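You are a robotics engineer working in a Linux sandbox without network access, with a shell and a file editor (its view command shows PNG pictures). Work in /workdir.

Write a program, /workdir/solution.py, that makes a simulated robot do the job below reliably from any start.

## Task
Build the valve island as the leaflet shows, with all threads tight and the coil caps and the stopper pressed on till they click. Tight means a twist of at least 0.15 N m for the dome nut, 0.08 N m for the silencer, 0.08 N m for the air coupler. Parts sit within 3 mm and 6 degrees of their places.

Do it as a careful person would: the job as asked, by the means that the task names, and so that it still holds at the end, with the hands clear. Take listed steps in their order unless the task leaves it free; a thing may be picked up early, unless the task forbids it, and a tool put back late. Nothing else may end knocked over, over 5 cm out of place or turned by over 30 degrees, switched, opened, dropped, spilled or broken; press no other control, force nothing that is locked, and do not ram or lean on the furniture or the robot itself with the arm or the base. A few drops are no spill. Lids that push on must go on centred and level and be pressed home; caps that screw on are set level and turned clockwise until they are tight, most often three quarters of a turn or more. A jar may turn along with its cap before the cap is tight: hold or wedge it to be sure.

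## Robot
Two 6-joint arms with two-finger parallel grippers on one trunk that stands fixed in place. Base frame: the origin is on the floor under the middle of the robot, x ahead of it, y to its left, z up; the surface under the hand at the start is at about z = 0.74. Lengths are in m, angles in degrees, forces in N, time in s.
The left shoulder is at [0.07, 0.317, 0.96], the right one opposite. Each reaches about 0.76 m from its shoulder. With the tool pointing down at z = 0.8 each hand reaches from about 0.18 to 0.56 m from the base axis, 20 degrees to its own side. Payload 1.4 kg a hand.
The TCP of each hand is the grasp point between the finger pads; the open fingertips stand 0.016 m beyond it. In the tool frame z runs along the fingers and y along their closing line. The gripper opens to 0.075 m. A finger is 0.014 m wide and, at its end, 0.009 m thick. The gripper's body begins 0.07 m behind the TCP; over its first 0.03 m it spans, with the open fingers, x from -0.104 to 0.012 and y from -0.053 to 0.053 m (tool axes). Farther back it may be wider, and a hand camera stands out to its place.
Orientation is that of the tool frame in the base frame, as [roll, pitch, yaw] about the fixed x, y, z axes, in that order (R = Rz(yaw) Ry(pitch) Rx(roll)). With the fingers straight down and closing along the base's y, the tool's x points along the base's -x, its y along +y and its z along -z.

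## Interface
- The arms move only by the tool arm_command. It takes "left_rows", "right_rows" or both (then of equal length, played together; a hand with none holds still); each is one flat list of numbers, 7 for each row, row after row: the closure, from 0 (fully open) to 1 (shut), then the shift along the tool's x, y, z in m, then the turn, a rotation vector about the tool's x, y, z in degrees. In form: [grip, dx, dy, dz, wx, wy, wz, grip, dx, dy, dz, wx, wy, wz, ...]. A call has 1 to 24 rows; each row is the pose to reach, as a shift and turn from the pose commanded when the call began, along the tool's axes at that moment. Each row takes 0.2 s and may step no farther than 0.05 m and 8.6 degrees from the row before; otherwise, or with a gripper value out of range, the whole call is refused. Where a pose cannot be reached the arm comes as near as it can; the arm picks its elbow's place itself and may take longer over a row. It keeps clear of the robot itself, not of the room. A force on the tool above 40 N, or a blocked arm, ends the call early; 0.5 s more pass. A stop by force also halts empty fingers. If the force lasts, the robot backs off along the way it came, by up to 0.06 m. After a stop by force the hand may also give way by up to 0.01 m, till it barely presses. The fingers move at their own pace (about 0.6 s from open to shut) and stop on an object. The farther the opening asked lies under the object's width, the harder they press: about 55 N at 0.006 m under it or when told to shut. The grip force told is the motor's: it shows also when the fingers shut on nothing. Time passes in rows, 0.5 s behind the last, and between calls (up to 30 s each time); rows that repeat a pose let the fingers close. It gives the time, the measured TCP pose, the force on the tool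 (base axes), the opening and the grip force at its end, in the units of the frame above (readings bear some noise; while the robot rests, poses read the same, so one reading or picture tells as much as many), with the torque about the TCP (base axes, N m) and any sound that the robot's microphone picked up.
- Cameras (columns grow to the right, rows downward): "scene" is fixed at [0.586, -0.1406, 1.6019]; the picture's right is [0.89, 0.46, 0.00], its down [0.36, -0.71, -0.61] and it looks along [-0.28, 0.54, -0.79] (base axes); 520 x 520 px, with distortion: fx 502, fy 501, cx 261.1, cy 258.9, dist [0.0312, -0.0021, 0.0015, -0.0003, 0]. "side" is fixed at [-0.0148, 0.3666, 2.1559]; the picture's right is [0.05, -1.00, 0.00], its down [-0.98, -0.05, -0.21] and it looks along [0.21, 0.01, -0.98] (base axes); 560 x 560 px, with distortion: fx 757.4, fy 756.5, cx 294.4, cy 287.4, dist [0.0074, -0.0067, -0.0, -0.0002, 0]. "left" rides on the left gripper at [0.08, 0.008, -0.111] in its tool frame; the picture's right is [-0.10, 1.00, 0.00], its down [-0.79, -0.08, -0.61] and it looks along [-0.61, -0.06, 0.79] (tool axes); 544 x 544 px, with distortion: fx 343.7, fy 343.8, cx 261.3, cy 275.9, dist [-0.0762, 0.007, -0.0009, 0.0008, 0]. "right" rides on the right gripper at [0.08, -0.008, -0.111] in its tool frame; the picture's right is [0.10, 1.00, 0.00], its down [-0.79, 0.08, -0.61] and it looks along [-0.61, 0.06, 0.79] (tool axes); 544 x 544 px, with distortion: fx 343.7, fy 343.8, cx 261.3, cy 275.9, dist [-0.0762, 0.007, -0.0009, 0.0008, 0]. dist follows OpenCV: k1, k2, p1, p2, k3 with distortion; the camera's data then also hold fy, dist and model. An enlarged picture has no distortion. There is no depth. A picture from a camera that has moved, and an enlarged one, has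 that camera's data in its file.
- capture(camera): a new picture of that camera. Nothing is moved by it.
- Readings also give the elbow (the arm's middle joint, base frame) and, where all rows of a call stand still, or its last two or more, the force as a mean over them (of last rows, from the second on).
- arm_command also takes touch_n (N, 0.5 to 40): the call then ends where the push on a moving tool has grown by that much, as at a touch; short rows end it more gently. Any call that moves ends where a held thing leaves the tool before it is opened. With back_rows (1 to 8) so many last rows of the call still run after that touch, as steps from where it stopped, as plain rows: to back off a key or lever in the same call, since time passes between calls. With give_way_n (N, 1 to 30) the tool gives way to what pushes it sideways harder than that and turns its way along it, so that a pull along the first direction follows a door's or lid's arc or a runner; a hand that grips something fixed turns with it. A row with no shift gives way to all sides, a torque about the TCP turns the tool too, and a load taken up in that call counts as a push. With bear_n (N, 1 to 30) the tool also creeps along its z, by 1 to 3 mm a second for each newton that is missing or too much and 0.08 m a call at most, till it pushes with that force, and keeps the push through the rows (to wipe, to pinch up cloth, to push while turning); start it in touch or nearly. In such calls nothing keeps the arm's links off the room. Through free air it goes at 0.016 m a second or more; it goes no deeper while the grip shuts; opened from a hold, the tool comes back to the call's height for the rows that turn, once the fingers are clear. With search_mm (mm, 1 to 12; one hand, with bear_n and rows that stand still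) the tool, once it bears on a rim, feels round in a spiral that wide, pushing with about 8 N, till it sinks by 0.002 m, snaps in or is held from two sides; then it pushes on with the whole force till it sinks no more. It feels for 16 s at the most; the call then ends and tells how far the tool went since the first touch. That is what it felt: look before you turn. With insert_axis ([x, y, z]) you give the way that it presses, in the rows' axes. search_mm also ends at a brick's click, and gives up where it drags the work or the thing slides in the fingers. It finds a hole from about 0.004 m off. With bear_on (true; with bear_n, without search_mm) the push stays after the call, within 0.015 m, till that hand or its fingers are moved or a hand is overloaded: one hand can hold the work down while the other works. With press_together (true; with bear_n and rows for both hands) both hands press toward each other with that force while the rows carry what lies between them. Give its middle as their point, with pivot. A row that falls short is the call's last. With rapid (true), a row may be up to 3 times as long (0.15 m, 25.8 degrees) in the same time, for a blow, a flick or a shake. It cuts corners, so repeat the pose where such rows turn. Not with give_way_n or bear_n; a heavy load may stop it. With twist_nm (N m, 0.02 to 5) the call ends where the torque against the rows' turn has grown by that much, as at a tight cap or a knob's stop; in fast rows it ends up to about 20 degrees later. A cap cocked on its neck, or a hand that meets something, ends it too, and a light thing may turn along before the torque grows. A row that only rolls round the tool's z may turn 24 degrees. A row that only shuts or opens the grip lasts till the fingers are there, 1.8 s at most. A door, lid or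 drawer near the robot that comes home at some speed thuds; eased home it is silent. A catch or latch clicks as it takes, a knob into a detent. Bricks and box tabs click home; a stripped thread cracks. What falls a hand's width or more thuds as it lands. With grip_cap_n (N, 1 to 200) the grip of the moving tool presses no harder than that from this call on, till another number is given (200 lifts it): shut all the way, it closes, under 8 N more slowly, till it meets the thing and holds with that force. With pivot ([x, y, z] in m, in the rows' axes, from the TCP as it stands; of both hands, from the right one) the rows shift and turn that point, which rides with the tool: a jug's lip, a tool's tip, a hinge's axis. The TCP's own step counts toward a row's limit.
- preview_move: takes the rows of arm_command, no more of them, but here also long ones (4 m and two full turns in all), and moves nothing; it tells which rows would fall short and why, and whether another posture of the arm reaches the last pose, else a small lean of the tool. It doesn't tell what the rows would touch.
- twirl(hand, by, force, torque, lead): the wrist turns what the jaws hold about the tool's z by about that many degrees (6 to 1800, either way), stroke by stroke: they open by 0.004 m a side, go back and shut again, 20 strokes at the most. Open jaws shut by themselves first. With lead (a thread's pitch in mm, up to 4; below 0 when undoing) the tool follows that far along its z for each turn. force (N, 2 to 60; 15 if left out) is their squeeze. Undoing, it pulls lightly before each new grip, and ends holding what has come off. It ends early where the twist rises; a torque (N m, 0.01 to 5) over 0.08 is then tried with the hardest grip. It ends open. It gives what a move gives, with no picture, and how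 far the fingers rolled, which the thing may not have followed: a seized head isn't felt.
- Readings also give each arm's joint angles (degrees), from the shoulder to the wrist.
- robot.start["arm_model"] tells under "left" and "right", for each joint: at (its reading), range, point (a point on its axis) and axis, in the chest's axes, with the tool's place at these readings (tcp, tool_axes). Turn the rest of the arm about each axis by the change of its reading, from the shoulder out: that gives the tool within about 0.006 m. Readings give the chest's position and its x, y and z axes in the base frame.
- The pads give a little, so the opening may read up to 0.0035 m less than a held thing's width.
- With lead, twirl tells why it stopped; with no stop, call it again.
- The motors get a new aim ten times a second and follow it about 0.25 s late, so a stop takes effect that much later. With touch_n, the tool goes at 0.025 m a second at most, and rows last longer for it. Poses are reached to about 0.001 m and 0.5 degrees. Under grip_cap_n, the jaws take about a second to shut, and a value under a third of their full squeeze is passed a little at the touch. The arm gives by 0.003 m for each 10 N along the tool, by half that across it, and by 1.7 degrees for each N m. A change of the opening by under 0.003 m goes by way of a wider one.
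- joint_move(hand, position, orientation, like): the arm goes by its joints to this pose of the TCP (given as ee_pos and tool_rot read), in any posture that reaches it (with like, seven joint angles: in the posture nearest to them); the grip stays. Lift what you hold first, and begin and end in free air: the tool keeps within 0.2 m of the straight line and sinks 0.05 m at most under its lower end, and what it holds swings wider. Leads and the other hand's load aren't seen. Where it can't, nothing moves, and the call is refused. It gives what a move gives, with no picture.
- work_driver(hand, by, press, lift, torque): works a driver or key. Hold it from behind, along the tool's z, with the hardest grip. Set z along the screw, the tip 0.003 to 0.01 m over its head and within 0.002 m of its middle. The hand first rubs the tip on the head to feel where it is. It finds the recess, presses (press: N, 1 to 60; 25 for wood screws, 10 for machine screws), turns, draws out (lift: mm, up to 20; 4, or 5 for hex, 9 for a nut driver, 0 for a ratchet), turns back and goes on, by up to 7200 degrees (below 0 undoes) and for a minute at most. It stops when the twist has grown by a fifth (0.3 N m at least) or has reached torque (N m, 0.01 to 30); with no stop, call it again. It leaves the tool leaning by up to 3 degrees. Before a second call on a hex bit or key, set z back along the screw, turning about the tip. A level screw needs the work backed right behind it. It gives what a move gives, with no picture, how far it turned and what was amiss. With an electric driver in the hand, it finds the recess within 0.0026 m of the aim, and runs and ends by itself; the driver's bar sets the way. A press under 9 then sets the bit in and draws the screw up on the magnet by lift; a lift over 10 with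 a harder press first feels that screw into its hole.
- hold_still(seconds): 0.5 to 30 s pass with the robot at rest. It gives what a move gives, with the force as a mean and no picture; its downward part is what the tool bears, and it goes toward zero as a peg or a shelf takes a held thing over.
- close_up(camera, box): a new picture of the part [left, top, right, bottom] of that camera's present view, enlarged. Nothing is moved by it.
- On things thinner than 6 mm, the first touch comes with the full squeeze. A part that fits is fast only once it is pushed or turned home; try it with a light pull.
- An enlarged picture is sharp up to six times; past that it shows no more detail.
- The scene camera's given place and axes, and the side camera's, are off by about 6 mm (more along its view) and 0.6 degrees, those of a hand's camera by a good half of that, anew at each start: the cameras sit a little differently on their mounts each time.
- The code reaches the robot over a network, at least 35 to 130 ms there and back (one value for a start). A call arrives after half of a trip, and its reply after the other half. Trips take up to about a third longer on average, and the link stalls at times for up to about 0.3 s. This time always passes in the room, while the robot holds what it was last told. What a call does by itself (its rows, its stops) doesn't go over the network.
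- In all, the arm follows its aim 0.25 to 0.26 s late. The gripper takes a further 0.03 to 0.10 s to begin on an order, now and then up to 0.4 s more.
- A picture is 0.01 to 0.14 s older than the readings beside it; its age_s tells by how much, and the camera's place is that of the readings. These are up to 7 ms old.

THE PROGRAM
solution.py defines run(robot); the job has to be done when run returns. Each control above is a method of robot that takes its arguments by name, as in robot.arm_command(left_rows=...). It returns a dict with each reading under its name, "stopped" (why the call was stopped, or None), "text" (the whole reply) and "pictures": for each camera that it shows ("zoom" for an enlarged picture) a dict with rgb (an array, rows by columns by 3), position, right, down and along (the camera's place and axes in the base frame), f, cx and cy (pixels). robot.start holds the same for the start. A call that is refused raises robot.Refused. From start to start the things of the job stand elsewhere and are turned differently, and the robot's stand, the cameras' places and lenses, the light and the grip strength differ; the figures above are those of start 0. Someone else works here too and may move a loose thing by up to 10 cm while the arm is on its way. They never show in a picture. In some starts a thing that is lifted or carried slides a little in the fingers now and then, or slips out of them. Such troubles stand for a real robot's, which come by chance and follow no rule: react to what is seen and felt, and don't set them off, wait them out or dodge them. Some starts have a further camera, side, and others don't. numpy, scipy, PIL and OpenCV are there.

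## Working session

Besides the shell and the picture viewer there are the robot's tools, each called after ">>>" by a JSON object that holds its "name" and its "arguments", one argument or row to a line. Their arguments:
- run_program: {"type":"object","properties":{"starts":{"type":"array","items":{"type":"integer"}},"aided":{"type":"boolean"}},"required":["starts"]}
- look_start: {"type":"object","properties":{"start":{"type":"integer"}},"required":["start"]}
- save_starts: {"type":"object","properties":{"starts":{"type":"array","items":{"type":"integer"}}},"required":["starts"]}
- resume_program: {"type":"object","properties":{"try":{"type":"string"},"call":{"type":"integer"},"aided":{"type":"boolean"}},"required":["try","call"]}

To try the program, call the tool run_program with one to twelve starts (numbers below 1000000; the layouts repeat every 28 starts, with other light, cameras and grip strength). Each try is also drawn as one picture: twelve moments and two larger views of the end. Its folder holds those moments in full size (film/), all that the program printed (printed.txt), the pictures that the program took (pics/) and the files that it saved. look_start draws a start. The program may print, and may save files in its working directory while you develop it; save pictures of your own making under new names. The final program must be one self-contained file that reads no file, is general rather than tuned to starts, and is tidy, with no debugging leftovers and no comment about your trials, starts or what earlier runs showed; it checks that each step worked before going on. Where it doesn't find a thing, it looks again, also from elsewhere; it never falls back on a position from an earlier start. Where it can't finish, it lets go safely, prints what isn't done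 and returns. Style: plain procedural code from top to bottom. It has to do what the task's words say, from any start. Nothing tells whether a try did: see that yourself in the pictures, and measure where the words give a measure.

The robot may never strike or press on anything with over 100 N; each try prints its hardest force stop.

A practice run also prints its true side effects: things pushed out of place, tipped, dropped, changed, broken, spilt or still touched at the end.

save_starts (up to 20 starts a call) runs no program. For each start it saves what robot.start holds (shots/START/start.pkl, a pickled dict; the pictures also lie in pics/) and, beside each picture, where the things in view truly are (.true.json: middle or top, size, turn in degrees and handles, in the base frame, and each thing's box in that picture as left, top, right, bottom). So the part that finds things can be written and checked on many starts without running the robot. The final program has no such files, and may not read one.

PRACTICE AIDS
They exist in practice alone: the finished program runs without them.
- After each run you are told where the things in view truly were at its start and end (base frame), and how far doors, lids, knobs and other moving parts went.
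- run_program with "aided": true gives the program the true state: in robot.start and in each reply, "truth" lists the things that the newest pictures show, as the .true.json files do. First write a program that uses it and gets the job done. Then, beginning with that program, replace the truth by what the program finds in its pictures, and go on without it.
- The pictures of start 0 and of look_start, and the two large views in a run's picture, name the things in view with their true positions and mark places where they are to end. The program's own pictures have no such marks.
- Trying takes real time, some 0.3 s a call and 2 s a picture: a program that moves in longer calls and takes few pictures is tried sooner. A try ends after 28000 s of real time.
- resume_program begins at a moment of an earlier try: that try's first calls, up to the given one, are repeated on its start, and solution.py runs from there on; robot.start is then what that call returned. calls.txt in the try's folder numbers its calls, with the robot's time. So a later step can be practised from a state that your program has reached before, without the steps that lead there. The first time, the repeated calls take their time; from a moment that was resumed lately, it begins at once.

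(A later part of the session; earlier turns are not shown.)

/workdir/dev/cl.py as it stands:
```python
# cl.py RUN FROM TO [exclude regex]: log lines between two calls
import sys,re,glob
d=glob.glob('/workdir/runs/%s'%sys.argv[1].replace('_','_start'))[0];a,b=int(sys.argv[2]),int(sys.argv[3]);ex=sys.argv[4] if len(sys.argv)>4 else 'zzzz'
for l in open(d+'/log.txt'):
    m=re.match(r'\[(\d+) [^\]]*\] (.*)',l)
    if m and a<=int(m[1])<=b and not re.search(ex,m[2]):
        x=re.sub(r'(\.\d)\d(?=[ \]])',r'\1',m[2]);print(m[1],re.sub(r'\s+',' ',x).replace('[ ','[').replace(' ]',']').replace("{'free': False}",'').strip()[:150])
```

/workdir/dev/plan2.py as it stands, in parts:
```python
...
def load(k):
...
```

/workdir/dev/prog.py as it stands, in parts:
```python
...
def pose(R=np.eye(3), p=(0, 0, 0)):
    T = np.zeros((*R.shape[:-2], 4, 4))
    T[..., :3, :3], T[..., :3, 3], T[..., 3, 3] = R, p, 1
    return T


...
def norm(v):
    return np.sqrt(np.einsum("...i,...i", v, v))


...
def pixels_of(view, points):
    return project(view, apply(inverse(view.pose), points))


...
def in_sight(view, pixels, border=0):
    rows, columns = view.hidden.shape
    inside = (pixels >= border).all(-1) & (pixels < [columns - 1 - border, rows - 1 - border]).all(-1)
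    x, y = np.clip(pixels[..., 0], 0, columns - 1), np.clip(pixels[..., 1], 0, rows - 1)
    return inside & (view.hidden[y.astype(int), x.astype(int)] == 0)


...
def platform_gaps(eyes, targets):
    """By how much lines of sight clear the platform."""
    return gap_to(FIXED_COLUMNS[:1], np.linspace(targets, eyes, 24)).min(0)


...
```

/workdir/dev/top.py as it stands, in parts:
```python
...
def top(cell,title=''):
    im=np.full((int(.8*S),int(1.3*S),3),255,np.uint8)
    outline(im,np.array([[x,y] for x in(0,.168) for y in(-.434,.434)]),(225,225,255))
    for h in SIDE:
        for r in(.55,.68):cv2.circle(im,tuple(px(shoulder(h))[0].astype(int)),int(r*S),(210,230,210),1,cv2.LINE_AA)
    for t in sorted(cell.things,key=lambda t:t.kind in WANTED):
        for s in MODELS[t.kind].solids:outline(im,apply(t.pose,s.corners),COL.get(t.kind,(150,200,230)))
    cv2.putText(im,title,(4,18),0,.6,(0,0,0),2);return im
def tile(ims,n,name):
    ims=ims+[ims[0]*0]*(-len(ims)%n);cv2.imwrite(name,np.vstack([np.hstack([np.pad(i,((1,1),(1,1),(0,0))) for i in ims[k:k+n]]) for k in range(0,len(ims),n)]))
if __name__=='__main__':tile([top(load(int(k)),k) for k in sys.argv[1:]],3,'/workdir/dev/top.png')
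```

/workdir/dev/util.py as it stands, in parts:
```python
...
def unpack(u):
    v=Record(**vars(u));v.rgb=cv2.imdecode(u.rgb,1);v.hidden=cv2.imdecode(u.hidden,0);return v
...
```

```bash
cd /workdir; cat src/g_finding.py src/b_shapes.py; cat dev/util.py
```

```text
# ---------------------------------------------------------------- finding things

WANTED = {"gasket": 3, "valve": 3, "bar": 1, "nut": 2, "coil": 3, "cap": 3, "silencer": 2, "coupler": 1, "stopper": 1}
SUPPORTS = ("long rest", "wide rest", "holder")
SEARCH_ORDER = (("long rest", "wide rest", "holder", "driver"),
                ("gasket", "valve", "coil", "cap", "silencer", "coupler", "stopper"), ("gasket", "cap", "nut", "bar"))


def table_colour(view, places):
    """The commonest of the brighter colours at some places on the table."""
    pixels = pixels_of(view, places)
    pixels = pixels[in_sight(view, pixels)].astype(int)
    if len(pixels) < 150:
        return None
    colours = cv2.blur(view.rgb, (3, 3))[pixels[:, 1], pixels[:, 0]].astype(float) + 1
    logs = np.log(colours)
    features = np.c_[logs.mean(1) / 0.2, np.diff(logs) / 0.02]
    near = norm(features[:, None] - features[::7]) < 1
    bright = logs[::7].mean(1) > np.percentile(logs.mean(1), 90) - 0.6
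    return np.median(colours[near[:, (near.sum(0) * bright).argmax()]], 0)


def resting(shape, up, yaw=0.0):
    """A model's pose with one of its own directions up, its lowest point at height 0."""
    R = turn(2, yaw) @ Rotation.align_vectors([UP], [up / norm(up)])[0].as_matrix()
    return pose(R, [0, 0, -(shape.corners @ R[2]).min()])


def resting_poses(kind):
    """Groups of poses, one group for each way that a thing may stand or lie."""
    shape = MODELS[kind]
    step = np.clip(9 * MM / shape.radius, 5 * DEG, 20 * DEG)
    groups = []
    for up in [UP, *shape.lying][kind == "driver":]:
        repeats = shape.symmetry if abs(up[2]) == 1 or kind == "bar" else 1
        yaws = np.arange(0, 2 * np.pi / repeats - 1e-6, step) if repeats else [0]
        groups.append([spun(resting(shape, up), yaw, np.zeros(3)) for yaw in yaws])
    return groups


RESTING = {kind: resting_poses(kind) for kind in MODELS}


def middle_of(thing):
    return apply(thing.pose, MODELS[thing.kind].middle)


def support_levels(view, pixel, things):
    """The heights at which something seen at a pixel may stand."""
    columns = [c for t in things if t.kind in SUPPORTS or t.seat is not None for c in columns_of(t) if c[4:6].min() > 7.5 * MM]
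    return [TABLE] + sorted({round(c[7], 4) for c in columns if gap_to(c[None], on_level(view, pixel, c[7] + 5 * MM))[0] < 6 * MM})


def snap_to_edges(view, thing, things, doubt):
    """Refines a thing's pose on the edges in a view, and gives their quality; doubt is along and about the base axes."""
    shape, to_camera = MODELS[thing.kind], inverse(view.pose)
    middle = middle_of(thing)
    centre, per_metre = pixels_of(view, middle), view.f[0] / norm(middle - view.pose[:3, 3])
    half = 1.6 * (shape.radius + 5 * MM) * per_metre + 10
    scale = min(np.clip(45 / shape.radius, 1.4 / MM, 3 / MM) / per_metre, 2.0)
    patch = cut_out(view, np.maximum(centre - half, 0), np.minimum(centre + half, len(view.rgb)), scale)
    near = [(to_camera @ t.pose, MODELS[t.kind].solids) for t in things
            if t.kind != "leaflet" and norm(middle_of(t) - middle) < shape.radius + MODELS[t.kind].radius + 0.04]
    T = to_camera @ thing.pose
    prior = np.linalg.inv(spread_about(thing.pose, middle, doubt))
    fit = fit_edges(patch, T, shape.solids, near, prior, T, np.clip(1.2 * MM * per_metre * scale, 2, 4))
    if fit is None:
        return 0.0
    thing.pose = view.pose @ fit.pose
    return fit.quality


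def explain_blob(view, kind, stuff, pixel, things):
    """The best pose of one kind of thing for a blob of one of its stuffs, with its rating, or None."""
    shape = MODELS[kind]
    marks = [s for s in shape.solids if s.stuff == stuff]
    anchor = np.average([s.middle for s in marks], 0, [s.radius ** 2 for s in marks])
    reach = 7 * MM + 0.35 * max(s.radius for s in marks)
    middle = on_level(view, pixel, TABLE + anchor[2])[0]
    patch = evidence_near(view, shape, middle, reach, things, norm(anchor - shape.middle) + 6 * MM)
    found = []
    for level in [TABLE] if kind in SUPPORTS else support_levels(view, pixel, things):
        for k, group in enumerate(RESTING[kind]):
            at = on_level(view, pixel, level + apply(group[0], anchor)[2])[0]
            score, T = match(patch, shape, [moved(T, at - apply(T, anchor)) for T in group], reach, [0, 0, 0, 0], 0)
            found.append(Record(score=score, pose=T, odds=(0.93 if k else 1) * (1 if level == TABLE else 0.98)))
    found.sort(key=lambda guess: -guess.score * guess.odds)
    results = []
    for guess in [g for g in found[:2] if g.score > 0.75 * found[0].score > 0 or kind == "coupler"]:
        T = match(patch, shape, [guess.pose], 2 * MM, [0, 0, 0, 6 * MM / shape.radius], 14)[1]
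        rating = judge(patch, shape, T)
        if rating.fit < 0.4 or rating.spill > 0.5:
            continue
        trials = [(T, [2 * MM, 2 * MM, 0.3 * MM, 0.005, 0.005, 3 * MM / shape.radius], guess.odds)]
        if kind in WANTED and crowded(Record(kind=kind, pose=T), things):
            leaning = match(patch, shape, [T], 2 * MM, [6 * MM, *[min(8 * MM / shape.radius, 0.2)] * 3], 60)[1]
            trials.append((leaning, np.r_[2 * MM, 2 * MM, 3 * MM, [min(5 * MM / shape.radius, 0.15)] * 3], 0.85 * guess.odds))
        for T, doubt, odds in trials:
            thing = Record(kind=kind, pose=T, seat=None, fast=False, presses=0)
            thing.edges = snap_to_edges(view, thing, things, doubt)
            thing.rating = judge(patch, shape, thing.pose)
            results += [] if mere_shade(thing, things) else [(merit(thing) * odds, thing)]
    return max(results, key=lambda result: result[0])[1] if results else None


def convincing(rating, edges=0.5):
    """Whether the colours and the edges together bear a thing out."""
    return rating.seen > 0.3 and rating.spill < 0.3 and edges > 0.28 and rating.fit + 0.7 * (edges - 0.5) > 0.62 + 0.15 * (1 - rating.seen)


def merit(thing):
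    return np.sqrt(max(thing.rating.worth, 400)) * thing.rating.fit * thing.edges ** 3


def mere_shade(thing, things):
    """Whether what was taken for the bar is the shaded side of the holder or the manifold."""
    sides = [columns_of(t) for t in things if t.kind in ("holder", "manifold")]
    line = apply(thing.pose, np.linspace([-70, 0, 4], [70, 0, 4], 9) * MM) + 4 * MM * UP
    return thing.kind == "bar" and bool(sides) and (gap_to(np.vstack(sides), line) < 6 * MM).mean() > 0.7


def rate(view, thing, others, reach=0.0):
    """Judges a thing in a view, after sliding it by up to reach onto its colours."""
    shape = MODELS[thing.kind]
    patch = evidence_near(view, shape, middle_of(thing), reach + 2 * MM, others)
    T = match(patch, shape, [thing.pose], reach, [0, 0, 0, 0], 0)[1] if reach else thing.pose
    return judge(patch, shape, T), T


def blobs(view, codes, stuff, things, bench):
    """Middles of the blobs of one stuff that lie on the table and that no known thing explains."""
    least = 400 if stuff in ("wood", "slate", "rubber") else 150 if stuff == "black" else 14
    known = paint_things(view, things)
    fits = FITS[STUFFS[stuff], codes]
    kernel = np.ones((3, 3), np.uint8)
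    explained = cv2.dilate(((known > 0) & (FITS[known, codes] > 0.2 * fits)).astype(np.uint8), kernel)
    explained |= cv2.dilate((known == STUFFS[stuff]).astype(np.uint8), kernel, iterations=2)
    explained |= paint_things(view, [t for t in things if t.kind == "leaflet"])
    mask = cv2.morphologyEx(((fits > 0.45) & (explained == 0) & (view.hidden == 0)).astype(np.uint8), cv2.MORPH_OPEN, kernel)
    _, _, boxes, middles = cv2.connectedComponentsWithStats(mask)
    for area, pixel in zip(boxes[1:, 4], middles[1:]):
        place = on_level(view, pixel, TABLE + 0.01)[0]
        per_metre = view.f[0] / norm(place - view.pose[:3, 3])
        x, y, _ = apply(inverse(bench), place)
        if least < area / (per_metre * MM) ** 2 < 16000 and abs(x) < 0.62 and -0.2 < y < 0.42:
            yield pixel


def discover(view, things, bench):
    """New things that a view shows, besides the known ones; a blob that two like parts share takes two rounds."""
    codes = colour_codes(cv2.blur(view.rgb, (3, 3)), view.table)
    new = []
    for kinds in SEARCH_ORDER:
        guesses = []
        for stuff in sorted({MODELS[kind].sign[0] for kind in kinds}):
            for pixel in blobs(view, codes, stuff, things + new, bench):
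                guesses += [explain_blob(view, kind, stuff, pixel, things + new) for kind in kinds if stuff in MODELS[kind].sign]
        for guess in sorted((g for g in guesses if g and convincing(g.rating, g.edges)), key=lambda g: -merit(g)):
            guess.rating = rate(view, guess, things + new)[0]
            if convincing(guess.rating, guess.edges) and guess.rating.seen > (0.55 if view.hand else 0.3):
                new.append(guess)
    return new


def plate_places(view, middle, reach):
    """Poses, best first, at which a plate of the manifold's size stands out from the table within reach of a place."""
    cell_size = 5 * MM
    marks = np.arange(-reach - 0.16, reach + 0.16, cell_size)
    places = np.stack(np.meshgrid(middle[0] + marks, middle[1] + marks, [TABLE + PLATE * MM]), -1)[:, :, 0]
    pixels = pixels_of(view, places)
    codes = colour_codes(sample(cv2.blur(view.rgb, (5, 5)), pixels), view.table)
    votes = np.tanh(LOG_FITS[STUFFS["alu"], codes] - LOG_FITS[STUFFS["table"], codes] + 0.5) * (FITS[STUFFS["alu"], codes] > 0.05)
    votes = (np.maximum(votes, -0.3) * in_sight(view, pixels)).astype(np.float32)
    near = (norm((places - middle)[..., :2]) < reach).astype(np.uint8)
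    x, y = np.meshgrid(*[np.arange(-34, 35) * cell_size] * 2)
    peaks = []
    for yaw in np.arange(0, 180, 3) * DEG:
        outside = np.maximum(abs(x * np.cos(yaw) + y * np.sin(yaw)) - 0.135, abs(y * np.cos(yaw) - x * np.sin(yaw)) - 0.042)
        kernel = np.where(outside < 0, 1, -1.0 * ((outside > 0.008) & (outside < 0.035))).astype(np.float32)
        _, height, _, (i, j) = cv2.minMaxLoc(cv2.filter2D(votes, -1, kernel, borderType=cv2.BORDER_CONSTANT), near)
        peaks.append((height, pose(turn(2, yaw), [*places[j, i, :2], TABLE])))
    poses = [T for _, T in sorted(peaks, key=lambda peak: -peak[0])]
    return [T for k, T in enumerate(poses) if all(norm((T - other)[:3, 3]) > 0.03 for other in poses[:k])]


def find_manifold(view, shape, middle, reach, error):
    """The manifold within reach of a place, or None; the camera may be off by the angle error."""
    to_camera = inverse(view.pose)
    prior = np.diag(np.array([0.02, 0.02, 0.3 * error, error, error, 0.1]) ** -2.0)
    best = Record(quality=0.0)
    for place in plate_places(view, middle, reach)[:4]:
        patch = evidence_near(view, shape, place[:3, 3], 0.025, ())
        for T in (place, spun(place, np.pi)):
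            T = to_camera @ match(patch, shape, [T], 0.02, [0.2 * error, 0.7 * error, 0.7 * error, 2 * DEG], 30)[1]
            for blur in (7, 4):
                fit = fit_edges(view, T, shape.solids, [], prior, T, blur)
                if fit is not None and fit.support > 100:
                    T, best = fit.pose, max(best, fit, key=lambda fit: fit.quality)
        if best.quality > 0.7:
            break
    return Record(kind="manifold", pose=view.pose @ best.pose, seat=np.eye(4)) if best.quality > 0.5 else None


def bench_of(work):
    """The manifold's frame, turned so that y points away from the robot."""
    return work if work[0, 1] > 0 else spun(work, np.pi)


def find_leaflet(view, things):
    """The leaflet stands beyond the work and faces it; it is told from the wall by the table before its foot."""
    work = things[0].pose
    away = work[:3, 1] * np.sign(work[0, 1])
    heading = np.arctan2(away[1], away[0]) - np.pi / 2
    along = np.linspace(-0.2, 0.2, 41)[:, None] * [1, 0, 0]
    paper = np.vstack([along + [0, 0.15 * k, 0.26 * k] for k in (0.02, 0.05, 0.3, 0.6, 0.95)])
    table = np.vstack([along + [0, y, 0] for y in (-0.008, -0.02)]
                      + [[[x, y, 0] for x in (-0.22, -0.24, 0.22, 0.24) for y in np.linspace(-0.01, 0.02, 6)]])
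    poses = np.array([pose(turn(2, heading), work[:3, 3]) @ pose(turn(2, angle * DEG), [x, y, 0]) for angle in range(-24, 25, 3)
                      for x in np.arange(-0.16, 0.161, 0.01) for y in np.arange(0.24, 0.42, 0.008)])
    codes = colour_codes(cv2.blur(view.rgb, (5, 5)), view.table)
    votes = np.tanh(LOG_FITS[STUFFS["white"], codes] - LOG_FITS[STUFFS["table"], codes]) * (view.hidden == 0)
    scores = 0
    for points, sign in ((paper, 1), (table, -2)):
        pixels = pixels_of(view, points @ poses[:, :3, :3].transpose(0, 2, 1) + poses[:, None, :3, 3])
        scores = scores + sign * (sample(votes.astype(np.float32), pixels) * in_sight(view, pixels)).sum(1)
    return Record(kind="leaflet", pose=poses[scores.argmax()], seat=None)


# ---------------------------------------------------------------- things as obstacles

def columns_of(thing):
    """Upright columns that hold a thing: x, y, cosine and sine of the turn, half sizes, rounding, top, bottom."""
    solids, T = MODELS[thing.kind].solids, thing.pose
    if thing.kind == "leaflet":
        solids = [block(-211, 211, 150 * k / 8, 220, 0, 260 * (k + 1) / 8, "white") for k in range(8)]
    columns = []
    for solid in solids:
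        corners = apply(T, solid.corners)
        if solid.round is not None and abs(T[2, 2]) > 0.99:
            columns.append([*corners.mean(0)[:2], 1, 0, 0, 0, solid.round[2:].max(), corners[:, 2].max(), 0])
            continue
        (x, y), (w, h), angle = cv2.minAreaRect((corners[:, :2] / MM).astype(np.float32))
        columns.append([x * MM, y * MM, np.cos(angle * DEG), np.sin(angle * DEG), w * MM / 2, h * MM / 2, 0, corners[:, 2].max(), 0])
    return np.array(columns)


def gap_to(columns, points):
    """How far each point is from the nearest column."""
    x, y, c, s, length, width, rounding, top, bottom = columns.T.reshape(9, -1, *[1] * (points.ndim - 1))
    dx, dy = points[..., 0] - x, points[..., 1] - y
    a, b = abs(dx * c + dy * s) - length, abs(dy * c - dx * s) - width
    aside = np.sqrt(np.maximum(a, 0) ** 2 + np.maximum(b, 0) ** 2) + np.minimum(np.maximum(a, b), 0) - rounding
    return np.maximum(aside, np.maximum(points[..., 2] - top, bottom - points[..., 2])).min(0, initial=1.0)


def crowded(thing, things):
    """Whether a thing lies so near another that it may rest on it."""
    others = [columns_of(t) for t in things if t is not thing and t.kind != "leaflet"]
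    corners = apply(thing.pose, MODELS[thing.kind].corners)
    points = np.vstack([corners + (corners[::-1] - corners) * k for k in np.linspace(0, 0.5, 8)]) * [1, 1, 0]
    return bool(others) and gap_to(np.vstack(others), points).min() < 2 * MM


# ---------------------------------------------------------------- solid models (given in mm)

def circle(n, phase=0.0):
    angle = phase + np.arange(n) * 2 * np.pi / n
    return np.c_[np.cos(angle), np.sin(angle)]


def prism(lower, upper, z0, z1, stuff, holes=(), round_=None):
    """A convex solid between two outlines. A hole is (x, y, radius, height of its floor)."""
    a = np.c_[lower, np.full(len(lower), z0)] * MM
    b = np.c_[upper, np.full(len(upper), z1)] * MM
    sides = np.cross(np.roll(a, -1, 0) - a, b - a)
    sides /= norm(sides)[:, None]
    corners = np.vstack([a, b])
    middle = corners.mean(0)
    return Record(a=a, b=b, z0=z0 * MM, z1=z1 * MM, stuff=stuff, round=round_, corners=corners, middle=middle,
                  normals=np.vstack([UP, -UP, sides]), offsets=np.r_[z1 * MM, -z0 * MM, (sides * a).sum(1)],
                  holes=np.array(holes, float).reshape(-1, 4) * MM, radius=norm(corners - middle).max())


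def rectangle(x0, x1, y0, y1):
    return np.array([[x0, y0], [x1, y0], [x1, y1], [x0, y1]], float)


def block(x0, x1, y0, y1, z0, z1, stuff, holes=()):
    return prism(rectangle(x0, x1, y0, y1), rectangle(x0, x1, y0, y1), z0, z1, stuff, holes)


def cone(r0, r1, z0, z1, stuff, at=(0, 0), bore=None):
    rim = circle(20) * 1.006
    holes = [(*at, *bore)] if bore else ()
    return prism(at + rim * r0, at + rim * r1, z0, z1, stuff, holes, np.array([*at, r0, r1]) * MM)


def hexagon(across_flats, z0, z1, stuff):
    outline = circle(6) * across_flats / np.sqrt(3)
    return prism(outline, outline, z0, z1, stuff)


def placed(solid, T):
    """A solid moved by a pose that keeps it upright."""
    a, b = apply(T, solid.a) / MM, apply(T, solid.b) / MM
    holes = np.insert(apply(T, solid.holes[:, [0, 1, 3]]), 2, solid.holes[:, 2], 1) / MM
    round_ = None if solid.round is None else np.r_[apply(T, solid.middle)[:2], solid.round[2:]]
    return prism(a[:, :2], b[:, :2], a[0, 2], b[0, 2], solid.stuff, holes, round_)


def model(solids, sign=(), symmetry=1, lying=()):
    """sign: the stuffs that betray the thing; lying: the own directions that may point up, besides z."""
    corners = np.vstack([s.corners for s in solids])
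    middle = (corners.min(0) + corners.max(0)) / 2
    parting = np.zeros((len(solids), len(solids), 4))
    for (i, a), (j, b) in itertools.permutations(enumerate(solids), 2):
        normals, offsets = np.vstack([a.normals, -b.normals]), np.r_[a.offsets, -b.offsets]
        k = ((b.corners @ normals.T).min(0) - (a.corners @ normals.T).max(0)).argmax()
        parting[i, j] = *normals[k], offsets[k]
    rims = [(i, np.c_[(x, y) + r * circle(12), np.full(12, z)], z == s.z1)
            for i, s in enumerate(solids) for x, y, r, floor in s.holes
            for z in (s.z1, s.z0)[:1 + (floor <= s.z0)] if r > 0]
    return Record(solids=solids, sign=sign, symmetry=symmetry, lying=np.array(lying, float).reshape(-1, 3),
                  corners=corners, middle=middle, radius=norm(corners - middle).max(), parting=parting, rims=rims,
                  points=np.vstack([corners] + [rim for _, rim, _ in rims]),
                  ends=np.cumsum([0] + [len(s.corners) for s in solids] + [12] * len(rims)))


PLATE = 24
STATIONS = (-46, 0, 46)
STUDS = ((-80, -12), (80, -12))
VENTS = ((118, -22), (118, 22))
AIR_IN = (-118, -22)
FITTING = (-118, 22)
ROUND = 0
THREADED = ("nut", "silencer", "coupler")

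MODELS = {
    "manifold": model(
        [block(-135, 135, -42, 42, 0, PLATE, "alu",
               [(x, y, 2.5, PLATE - 1) for x in STATIONS for y in (-20, -12, -4)]
               + [(x, y, 5, PLATE - 10) for x, y in (*VENTS, AIR_IN)]),
         block(-60, 60, 25, 41, PLATE, PLATE + 2, "alu")]
        + [cone(2.45, tip, low, high, "steel", (x, y)) for x in STATIONS for y in (-30, 6)
           for tip, low, high in ((2.45, PLATE, 34.7), (1.25, 34.7, 36))]
        + [cone(*sizes, "steel", at) for at in STUDS for sizes in ((6, 6, PLATE, 56), (2.9, 2.9, 56, 69.8), (2.9, 2, 69.8, 72.2))]
        + [cone(7.7, 7.7, PLATE, 35.5, "brass", FITTING), cone(7.8, 7.8, 35.5, 37.5, "blue", FITTING, (4.25, 36))],
        sign=["blue"]),
    "gasket": model(
        [block(-12, 12, -24, 24, 0, 3, "green",
               [(0, y, 2.95, 0) for y in (-18, 18)] + [(0, y, 2.2, 0) for y in (-8, 0, 8)])],
        sign=["green"], symmetry=2),
    "valve": model(
        [block(-11, 11, -24, 24, 0, 30, "white"), block(-11, 11, 24, 50, 0, 11.8, "blue"),
         cone(4.4, 4.4, 11.8, 46.8, "brass", (0, 37)), cone(4.4, 3.4, 46.8, 48, "brass", (0, 37))],
        sign=["blue", "brass"], lying=[(1, 0, 0), (-1, 0, 0), (0, 1, 0)]),
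    "bar": model(
        [block(-89, 89, -8, 8, 0, 8, "black", [(x, 0, 3.35, 0) for x in (-80, 80)])],
        sign=["black"], symmetry=2, lying=[(0, 1, 0)]),
    "nut": model(
        [cone(7.1, 7.1, 0, 0.9, "brass"), hexagon(10, 0.9, 9, "brass"),
         cone(4.8, 3.9, 9, 11.7, "brass"), cone(3.9, 1.6, 11.7, 13, "brass")],
        sign=["brass"], symmetry=6, lying=[(0, 1, 0.25)]),
    "coil": model(
        [block(-11, 11, -12, 12, 0, 26, "black", [(0, 0, 4.9, 0)]), block(-9.4, 9.4, 12, 24, 4.5, 22.3, "amber")],
        sign=["amber"], lying=[(1, 0, 0), (0, 1, 0)]),
    "cap": model(
        [cone(9, 9, 0, 12, "orange"), cone(9, 8, 12, 13, "orange")],
        sign=["orange"], symmetry=ROUND, lying=[(0, 1, 0)]),
    "silencer": model(
        [cone(4.4, 4.4, 0, 6, "brass"), hexagon(17, 6, 15, "brass"),
         cone(8, 6.8, 15, 36, "copper"), cone(6.8, 5, 36, 38, "copper")],
        sign=["copper"], symmetry=6, lying=[(0, 1, 0.06)]),
    "coupler": model(
        [cone(4.5, 4.5, 0, 6, "brass"), hexagon(17, 6, 15, "brass"),
         cone(8.5, 8.5, 15, 18, "steel"), cone(10.85, 10.85, 18, 41.8, "steel", bore=(4.9, 30))],
        sign=["brass"], symmetry=6, lying=[(0, 1, 0)]),
    "stopper": model(
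        [cone(3.9, 3.9, 0, 11, "red"), cone(7.5, 7.5, 11, 26, "red")],
        sign=["red"], symmetry=ROUND, lying=[(0, 1, 0), (0, 0, -1)]),
    "long rest": model(
        [block(-64, 64, -20, 20, 0, 6, "wood")] + [block(x, x + 8, -20, 20, 6, 14, "wood") for x in (-64, 56)],
        sign=["wood"], symmetry=2),
    "wide rest": model(
        [block(-60, 60, -25, 25, 0, 6, "wood")] + [block(x, x + 8, -25, 25, 6, 12, "wood") for x in (-60, -4, 52)],
        sign=["wood"], symmetry=2),
    "holder": model(
        [block(-96, 96, -20, 20, 0, 16, "slate", [(x, 0, 5, 5) for x in (-76.5, -25.5, 25.5, 76.5)])],
        sign=["slate"], symmetry=2),
    "driver": model(
        [cone(6.7, 6.7, 0, 26, "steel"), cone(3.8, 3.8, 26, 127, "steel"), cone(11.5, 12.5, 127, 149, "green"),
         cone(12.5, 16.3, 149, 175, "rubber"), cone(16.3, 16.7, 175, 211, "rubber"), cone(16.7, 11.5, 211, 229, "green")],
        sign=["rubber"], symmetry=ROUND, lying=[(0, 1, -0.055)]),
    "leaflet": model(
        [prism(rectangle(-211, 211, 0, 220), rectangle(-211, 211, 150, 152), 0, 260, "white")],
        sign=["white"]),
}


def finger(side, width):
    """One finger in the tool frame, from its tip back to the carriage."""
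    sections = [(15.3, -6, 5.6, 0, 1.9), (0, -14, 6.2, 0.5, 5.8), (-12, -27, 6.6, 1, 10),
                (-28, -47, 7.2, 1.6, 15.5), (-44, -95, 8, 2.2, 21), (-54, -95, 8.5, 2.6, 24), (-72, -95, 8.5, 2.6, 24)]
    outlines = [rectangle(x0, x1, *sorted(side * (width / 2 / MM + np.array([y0, y1]))))
                for _, x0, x1, y0, y1 in sections]
    return [prism(outlines[k + 1], outlines[k], sections[k + 1][0], sections[k][0], "black")
            for k in range(len(sections) - 1)]


def gripper(width):
    """The solids of the gripper that its own camera sees; the fingertips come first."""
    near, far = finger(1, width), finger(-1, width)
    carriage = block(-2, 9, -width / 2 / MM - 24, width / 2 / MM + 24, -76, -62, "black")
    return [near[0], far[0], *near[1:], *far[1:], carriage, block(-104, 12, -54, 54, -200, -72, "black")]


PLATFORM_TILES = [model([block(x, x + 85, y, y + 87, 793, 869, "black")]) for x in (-85, 0, 85) for y in range(-435, 435, 87)]
import sys,pickle,json,time,glob,os;sys.path.insert(0,'/workdir/dev')
import build;build.build()
from prog import *
import prog
from sheet import sheet
np.set_printoptions(precision=2,suppress=True,linewidth=170)
KIND={'valve manifold':'manifold','valve gasket':'gasket','air valve':'valve','solenoid coil':'coil','clamp bar':'bar','coil cap':'cap','dome nut':'nut','silencer':'silencer','air coupler':'coupler'}
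def tthing(t):
    k=KIND[t['name']];m=MODELS[k];R=turn(2,t['yaw']*DEG);p=np.array(t['centre'])-R@m.middle;p[2]=t['foot_top_z'][0];return Record(kind=k,pose=pose(R,p),tilt=t['tilt'],centre=np.array(t['centre']),seat=None)
def truth(k):
    out={}
    for f in glob.glob(f'/workdir/shots/{k%28}/pics/*.true.json'):
        for t in json.load(open(f))['things']:
            if t['name'] in KIND:out[tuple(t['centre'])]=tthing(t)
    return sorted(out.values(),key=lambda t:t.kind!='manifold')
def overlay(v,things,k=1,text=True):
    im=cv2.resize(v.rgb[:,:,::-1],None,fx=k,fy=k,interpolation=cv2.INTER_CUBIC);u=Record(**vars(v));u.f=v.f*k;u.c=(v.c+.5)*k-.5
    for t in things:
        c=paint(np.zeros(im.shape[:2],np.uint8),u,MODELS[t.kind],t.pose);e=(cv2.dilate(c,np.ones((2,2)))!=cv2.erode(c,np.ones((2,2))));im[e]=(255,0,255)
        if text and e.any():
            p=pixels_of(u,middle_of(t));r=getattr(t,'rating',None);cv2.putText(im,t.kind+('' if r is None else ' %d/%d'%(r.fit*100,r.spill*100)),(int(p[0])+8,int(p[1])-8),0,.5,(0,255,255),1,cv2.LINE_AA)
    return im
def show_edges(v,e,k=1):
    im=cv2.resize(v.rgb[:,:,::-1],None,fx=k,fy=k,interpolation=cv2.INTER_CUBIC)
    for p in e.pixels: cv2.circle(im,tuple(int(round(((x+.5)*k-.5)*16)) for x in p),10,(0,0,255),-1,cv2.LINE_AA,4)
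    return im
sys.modules['prog']=prog
def unpack(u):
    v=Record(**vars(u));v.rgb=cv2.imdecode(u.rgb,1);v.hidden=cv2.imdecode(u.hidden,0);return v
def mload(run,n):
    d=pickle.load(open(f'/workdir/runs/{run}/m/{n:03d}.pkl','rb'));d['view']=unpack(d['view']);return Record(**d)
def fit_image(v,fit,k=1):
    im=cv2.resize(v.rgb[:,:,::-1],None,fx=k,fy=k,interpolation=cv2.INTER_CUBIC)
    if fit is not None:
        for p in project(v,apply(fit.pose,fit.edges.points)):cv2.circle(im,tuple(int(round(((x+.5)*k-.5)*16)) for x in p),11,(255,0,255),-1,cv2.LINE_AA,4)
    return im
def pfile(f):
    p=json.load(open(f[:-3]+'json'));p['rgb']=cv2.imread(f)[:,:,::-1];return view_of(p)
def mosaic(run):
    lens=pfile(f'/workdir/runs/{run}/pics/000_scene.png');tiles=[]
    for f in sorted(glob.glob(f'/workdir/runs/{run}/pics/*.png'),key=lambda f:int(f.split('/')[-1].split('_')[0])):
        if '/000_' in f:continue
        t=pfile(f)
        if norm(t.pose[:3,3]-lens.pose[:3,3])>.01:break
        tiles.append(t)
    v=piece_together(lens,tiles);cell=Record(arms={h:Record(q=FOLDED+[SIDE[h]*PARKED,0,0,0,0,0]) for h in SIDE});hide_robot(cell,v)
    v.table=table_colour(v, table_places(pose(p=on_level(lens, lens.c, TABLE)[0]), (-0.22, 0.22), (-0.22, 0.22), 0.008));return v
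RUNS=sorted(os.path.basename(d) for d in glob.glob('/workdir/runs/01[01]_*'))
def drives(run):
    f=open(f'/workdir/runs/{run}/drives.pkl','rb');out=[]
    while 1:
        try:out.append(Record(**pickle.load(f)))
        except EOFError:return out
import re
def replies(run):
    out={}
    for blk in re.split(r'\n(?=\d+ \w+ \{)','\n'+open(f'/workdir/runs/{run}/texts.txt').read()):
        m=re.match(r'(\d+) (\w+)',blk)
        if m and m.group(2)=='arm_command':
            d={}
            for l in blk.split('\n')[1:]:
                if ': ' in l:
                    k,v=l.strip().split(': ',1)
                    try:d[k]=np.array(eval(v))
                    except Exception:d[k]=v
            out[int(m.group(1))]=d
    return out
```

```bash
cd /workdir; cat > dev/t.py <<'E'
from top import *
import glob
ims=[]
P=np.array([[.154,-.128,.755]])
for f in sorted(glob.glob('/workdir/runs/035_start146/stock*.pkl')):
    d=pickle.load(open(f,'rb'));v=unpack(d['view'])
    if (P[0]-v.pose[:3,3])@v.pose[:3,2]<=0:continue
    p=pixels_of(v,P)[0]
    if not in_sight(v,p[None],5)[0]:continue
    g=platform_gaps(v.pose[:3,3],P[0])
    r=int(v.f[0]*.05/norm(P[0]-v.pose[:3,3]))
    im=cv2.getRectSubPix(np.ascontiguousarray(v.rgb[:,:,::-1]),(2*r,2*r),tuple(map(float,p)));im=cv2.resize(im,(200,200),interpolation=cv2.INTER_CUBIC)
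    cv2.putText(im,f[-6:-4]+' %s g%.0f r%d'%(v.hand,g/MM,r),(2,12),0,.45,(0,0,255),1);ims.append(im)
print(len(ims));tile(ims[:24],8,'/workdir/dev/top.png')
E
OMP_NUM_THREADS=1 python dev/t.py
```

```text
1
```

View /workdir/dev/top.png

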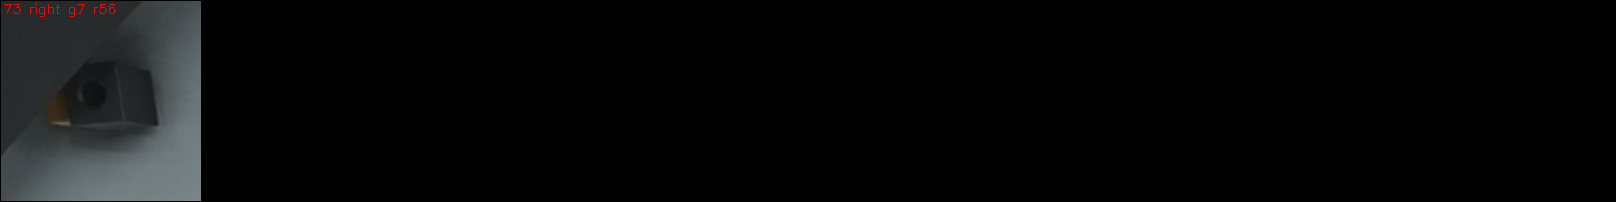

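```bash
cd /workdir; python dev/cl.py 035_142 780 822 'measure [0-9]+ (work|fingers)' | cut -c1-170; awk '/^79[1-4] |^81[7-9] |^820 /{p=1} /^795 |^821 /{p=0} p' runs/035_start142/texts.txt | grep -E "^[0-9]|(left|right)_(ee_pos|tool_rot|joint|ft)|heard|stopped" | cut -c1-120 | head -70
```

```text
780 drive left 7 err [2.7 0.2 3.3] dq [0.0 -0.6 -0.4 0.2 -0.0 -0.1] F [-0.1 -0.5 0.4] Mz 0.0 w 21.0 z 110.0
781 measure 278 coil OK q 0.7 sup 161 strain 0.0 moved [0.0 0. -0.] [0.0 -0.0 -0.0]
781 seat off [-0.2 4. 46.3] [0.6 0.6 -0.1] F [-0.1 -0.5 0.4] M [0. -0.0 0.0] w 21.0
782 drive left 6 err [-1.8 -0.0 -8.6] dq [0.0 0.0 2.1 -3.1 -0.1 -0.0] F [1. -0.4 0.8] Mz 0.0 w 21.0 z 80.2 T
783 measure 280 coil OK q 0.7 sup 152 strain 0.0 moved [0.0 0. -0.] [-0.0 -0.0 -0.0]
783 seat off [0.3 1.9 16.7] [0.9 -0.0 -0.0] F [1. -0.4 0.8] M [0. -0.0 0.0] w 21.0
783 ENTERED coil tries 2 off [0.2 1.1 17.4] [0.5 -0.0 -0.0] F [1. -0.4 0.8] M [0. -0.0 0.0] w 21.0
784 drive left 9  err [0.5 -0.0 -2.0] dq [0.0 -1.1 1.6 -2.2 -0.0 -0.0] F [1.1 -0.1 15.] Mz 0.0 w 21.1 z 61.1
785 drive left 4  err [0.8 0.6 0.5] dq [0.1 -0.2 -0. -0.0 -0.0 -0.0] F [2.3 -0.0 12.6] Mz 0.0 w 21.1 z 61.7
787 drive left 4 err [-6.1 -0.3 -6.4] dq [-0.0 0.1 1.7 -1.5 0.0 -0.0] F [-0.6 0. -0.7] Mz 0.0 w 30.2 z 85.5
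789 measure 282 coil OK q 0.7 sup 99 strain 1.2 moved [-0.0 0.4 -1.] [-0.4 -0.2 0.8]
789 CHECK coil [-0.0 0.2 -0.7] [-0.5 -0.2 0.8] manifold [1.8 -0.2 0.5]
789 DONE coil
789 WORK coil [46. 25.]
789 plan coil left cost 8.4 w 36 tilt 31 relay askew 0 coil [175. 81. -0.] up [-0. 0. 1.]
789 take coil left gcost 3.8
790 drive left 18 err [-1.9 6.3 -3.7] dq [0.3 0.1 1.3 -0.7 0.1 -0.3] F [0.2 -1.1 1.7] Mz 0.0 w 48.0 z 42.4 T
791 measure 283 coil OK q 0.6 sup 125 strain 1.7 moved [-0.5 -5.2 -0.0] [-0.0 -0.0 -0.0]
792 drive left 6 err [-6.9 5.4 13.2] dq [0.0 -0.7 0.0 3.4 -1.0 -0.3] F [0.6 0.7 5.7] Mz 0.0 w 48.0 z 39.8
793 measure 284 coil FAIL q 0.0 sup 6 strain -1.0 moved [0. 0. 0.] [0. 0. 0.]
794 drive left 7 err [-5.8 1.6 23.2] dq [0.4 -1.6 -0.8 5.3 -2.0 -0.4] F [4.2 -2.2 10.7] Mz 0.1 w 48.0 z 37.0
794 MISHAP RuntimeError('the fingers are held up on their way down') in ['fetch', 'take', 'reach_grip']
794 RECOVER
795 drive left 4 err [2.0 -1.3 -2.3] dq [0.0 0.1 -0.1 -0.6 0.2 0.2] F [0.3 -0.2 -0.3] Mz 0.0 w 48.0 z 63.8
796 drive left 19 err [-0.8 0.2 -0.5] dq [0.1 -0.4 0.5 -0.6 0.2 0.2] F [-0.3 0.8 2.] Mz 0.0 w 48.0 z 267.8
805 STOCK 6 None gone [] new ['coil [152. 84. 0.] up [-0. -0. 1.]'] missing {}
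805 WORK coil [46. 25.]
805 plan coil left cost 22.7 w 36 tilt 35 relay askew 28 coil [152. 84. 0.] up [-0. -0. 1.]
805 WORK push coil [152. 84. 0.] up [-0. -0. 1.]
807 drive left 33 err [-1.5 -6.3 0.2] dq [-0.9 0.6 -0.9 -0.1 -0.2 0.8] F [0.9 0.2 0.9] Mz 0.0 w 74.8 z 157.4
809 measure 285 coil OK q 0.4 sup 153 strain 4.8 moved [-0.6 -7.9 -0.1] [-0.2 -0.0 0.9]
809 no push
809 PUSHED False ['coil [147. 79. -0.] up [0. -0. 1.]']
809 take coil left gcost 17.9
810 drive left 8 err [-1.7 2.2 -2.8] dq [-0.1 0.1 0.5 -0.0 0.2 0.2] F [-0.2 0.8 -1.3] Mz 0.0 w 74.8 z 196.0
812 measure 286 coil OK q 0.5 sup 121 strain 3.7 moved [0.2 -6.2 0.0] [-0.2 0.1 3.3]
814 drive left 30 err [1.2 4.7 1.5] dq [0.8 -0.6 0.8 -0.1 0.0 -0.7] F [0.7 -1.2 1.1] Mz 0.0 w 57.5 z 56.2 T
815 measure 287 coil FAIL q 0.0 sup 0 strain 0.0 moved [0. 0. 0.] [0. 0. 0.]
816 drive left 6 err [0.4 1.3 0.1] dq [0.0 -0.0 0.0 0.0 0.3 -0.2] F [0.2 -0.7 0.] Mz 0.0 w 57.5 z 36.1 T
817 measure 288 coil FAIL q 0.0 sup 0 strain 0.0 moved [0. 0. 0.] [0. 0. 0.]
818 drive left 5 err [0.3 -1.0 2.3] dq [-0.1 -0.2 -0.3 0.5 0.0 0.1] F [-0.1 0.5 2.3] Mz 0.0 w 57.4 z 28.6
819 drive left 3 err [0.0 -0.3 2.2] dq [0.1 -0.2 -0.0 0.3 -0.3 0.0] F [0.7 -0.7 3.8] Mz 0.0 w 57.4 z 28.5
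820 HEARD thud
820 shut coil from 57.4 to 0.1 (36.0) site in tool [0.6 0.0 14.5]
820 MISHAP RuntimeError('the fingers missed the coil') in ['fetch', 'take', 'shut_on']
820 RECOVER
822 drive left 4 err [3.4 -0. -1.] dq [0.3 0.3 -0.5 0.0 0.2 -0.4] F [0.3 -0.4 -0.6] Mz 0.0 w 10.0 z 52.9
791 close_up {'camera': 'left', 'box': [154.55710263782942, 126.76985757143844, 333.79258482740227, 306.00533976101127]}
792 arm_command {'left_rows': 6} 
left_ee_pos: [0.1841, 0.0815, 0.7828]
left_tool_rot: [176.1, -33.5, 144.8]
left_ft_force: [0.6, 0.7, 5.7]
left_joint angles: [53.6, 51.4, 0.0, 93.6, 68.2, 83.7, 15.3]
right_ee_pos: [0.0395, -0.5437, 1.0043]
right_tool_rot: [-180.0, 10.4, 85.3]
right_ft_force: [0.4, -0.4, 0.0]
right_joint angles: [-94.9, -5.7, 0.0, 103.3, 72.0, 90.0, -0.1]
793 close_up {'camera': 'left', 'box': [188.27954746856363, 177.52456705700206, 331.8398602034359, 321.0848797918743]} 
794 arm_command {'left_rows': 7} 
left_ee_pos: [0.1796, 0.0811, 0.7789]
left_tool_rot: [179.0, -34.5, 145.2]
left_ft_force: [4.2, -2.2, 10.7]
left_joint angles: [52.7, 51.5, 0.0, 95.0, 67.0, 80.9, 14.8]
right_ee_pos: [0.0395, -0.5437, 1.0043]
right_tool_rot: [-180.0, 10.4, 85.3]
right_ft_force: [0.0, -0.2, -0.5]
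right_joint angles: [-94.9, -5.7, 0.0, 103.3, 72.0, 90.0, -0.1]
817 close_up {'camera': 'left', 'box': [180.94862387562358, 159.08185020737415, 329.0795977128251, 307.21282404457565]} 
818 arm_command {'left_rows': 5} 
left_ee_pos: [0.1626, 0.0845, 0.7703]
left_tool_rot: [169.1, -34.4, 178.5]
left_ft_force: [-0.1, 0.5, 2.3]
left_joint angles: [47.4, 48.5, 0.0, 105.2, 59.1, 74.6, 37.9]
right_ee_pos: [0.0395, -0.5437, 1.0043]
right_tool_rot: [-180.0, 10.4, 85.3]
right_ft_force: [-0.2, -1.0, -0.2]
right_joint angles: [-94.9, -5.7, 0.0, 103.3, 72.0, 90.0, -0.1]
819 arm_command {'left_rows': 3} 
left_ee_pos: [0.1623, 0.0846, 0.77]
left_tool_rot: [169.5, -34.8, 178.7]
left_ft_force: [0.7, -0.7, 3.8]
left_joint angles: [47.1, 48.5, 0.0, 105.5, 58.9, 74.2, 37.8]
right_ee_pos: [0.0395, -0.5437, 1.0043]
right_tool_rot: [-180.0, 10.4, 85.3]
right_ft_force: [-0.1, 0.8, -0.6]
right_joint angles: [-94.9, -5.7, 0.0, 103.3, 72.0, 90.0, -0.1]
820 arm_command {'left_rows': 1, 'grip_cap_n': 50.0} 
left_ee_pos: [0.1603, 0.0874, 0.766]
left_tool_rot: [169.7, -35.3, 178.5]
left_ft_force: [-1.3, 0.2, 0.6]
left_joint angles: [47.1, 49.0, 0.0, 105.8, 58.4, 73.6, 37.4]
right_ee_pos: [0.0395, -0.5437, 1.0043]
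right_tool_rot: [-180.0, 10.4, 85.3]
right_ft_force: [-0.1, 0.8, 0.3]
right_joint angles: [-94.9, -5.7, 0.0, 103.3, 72.0, 90.0, -0.1]
heard: thud
```

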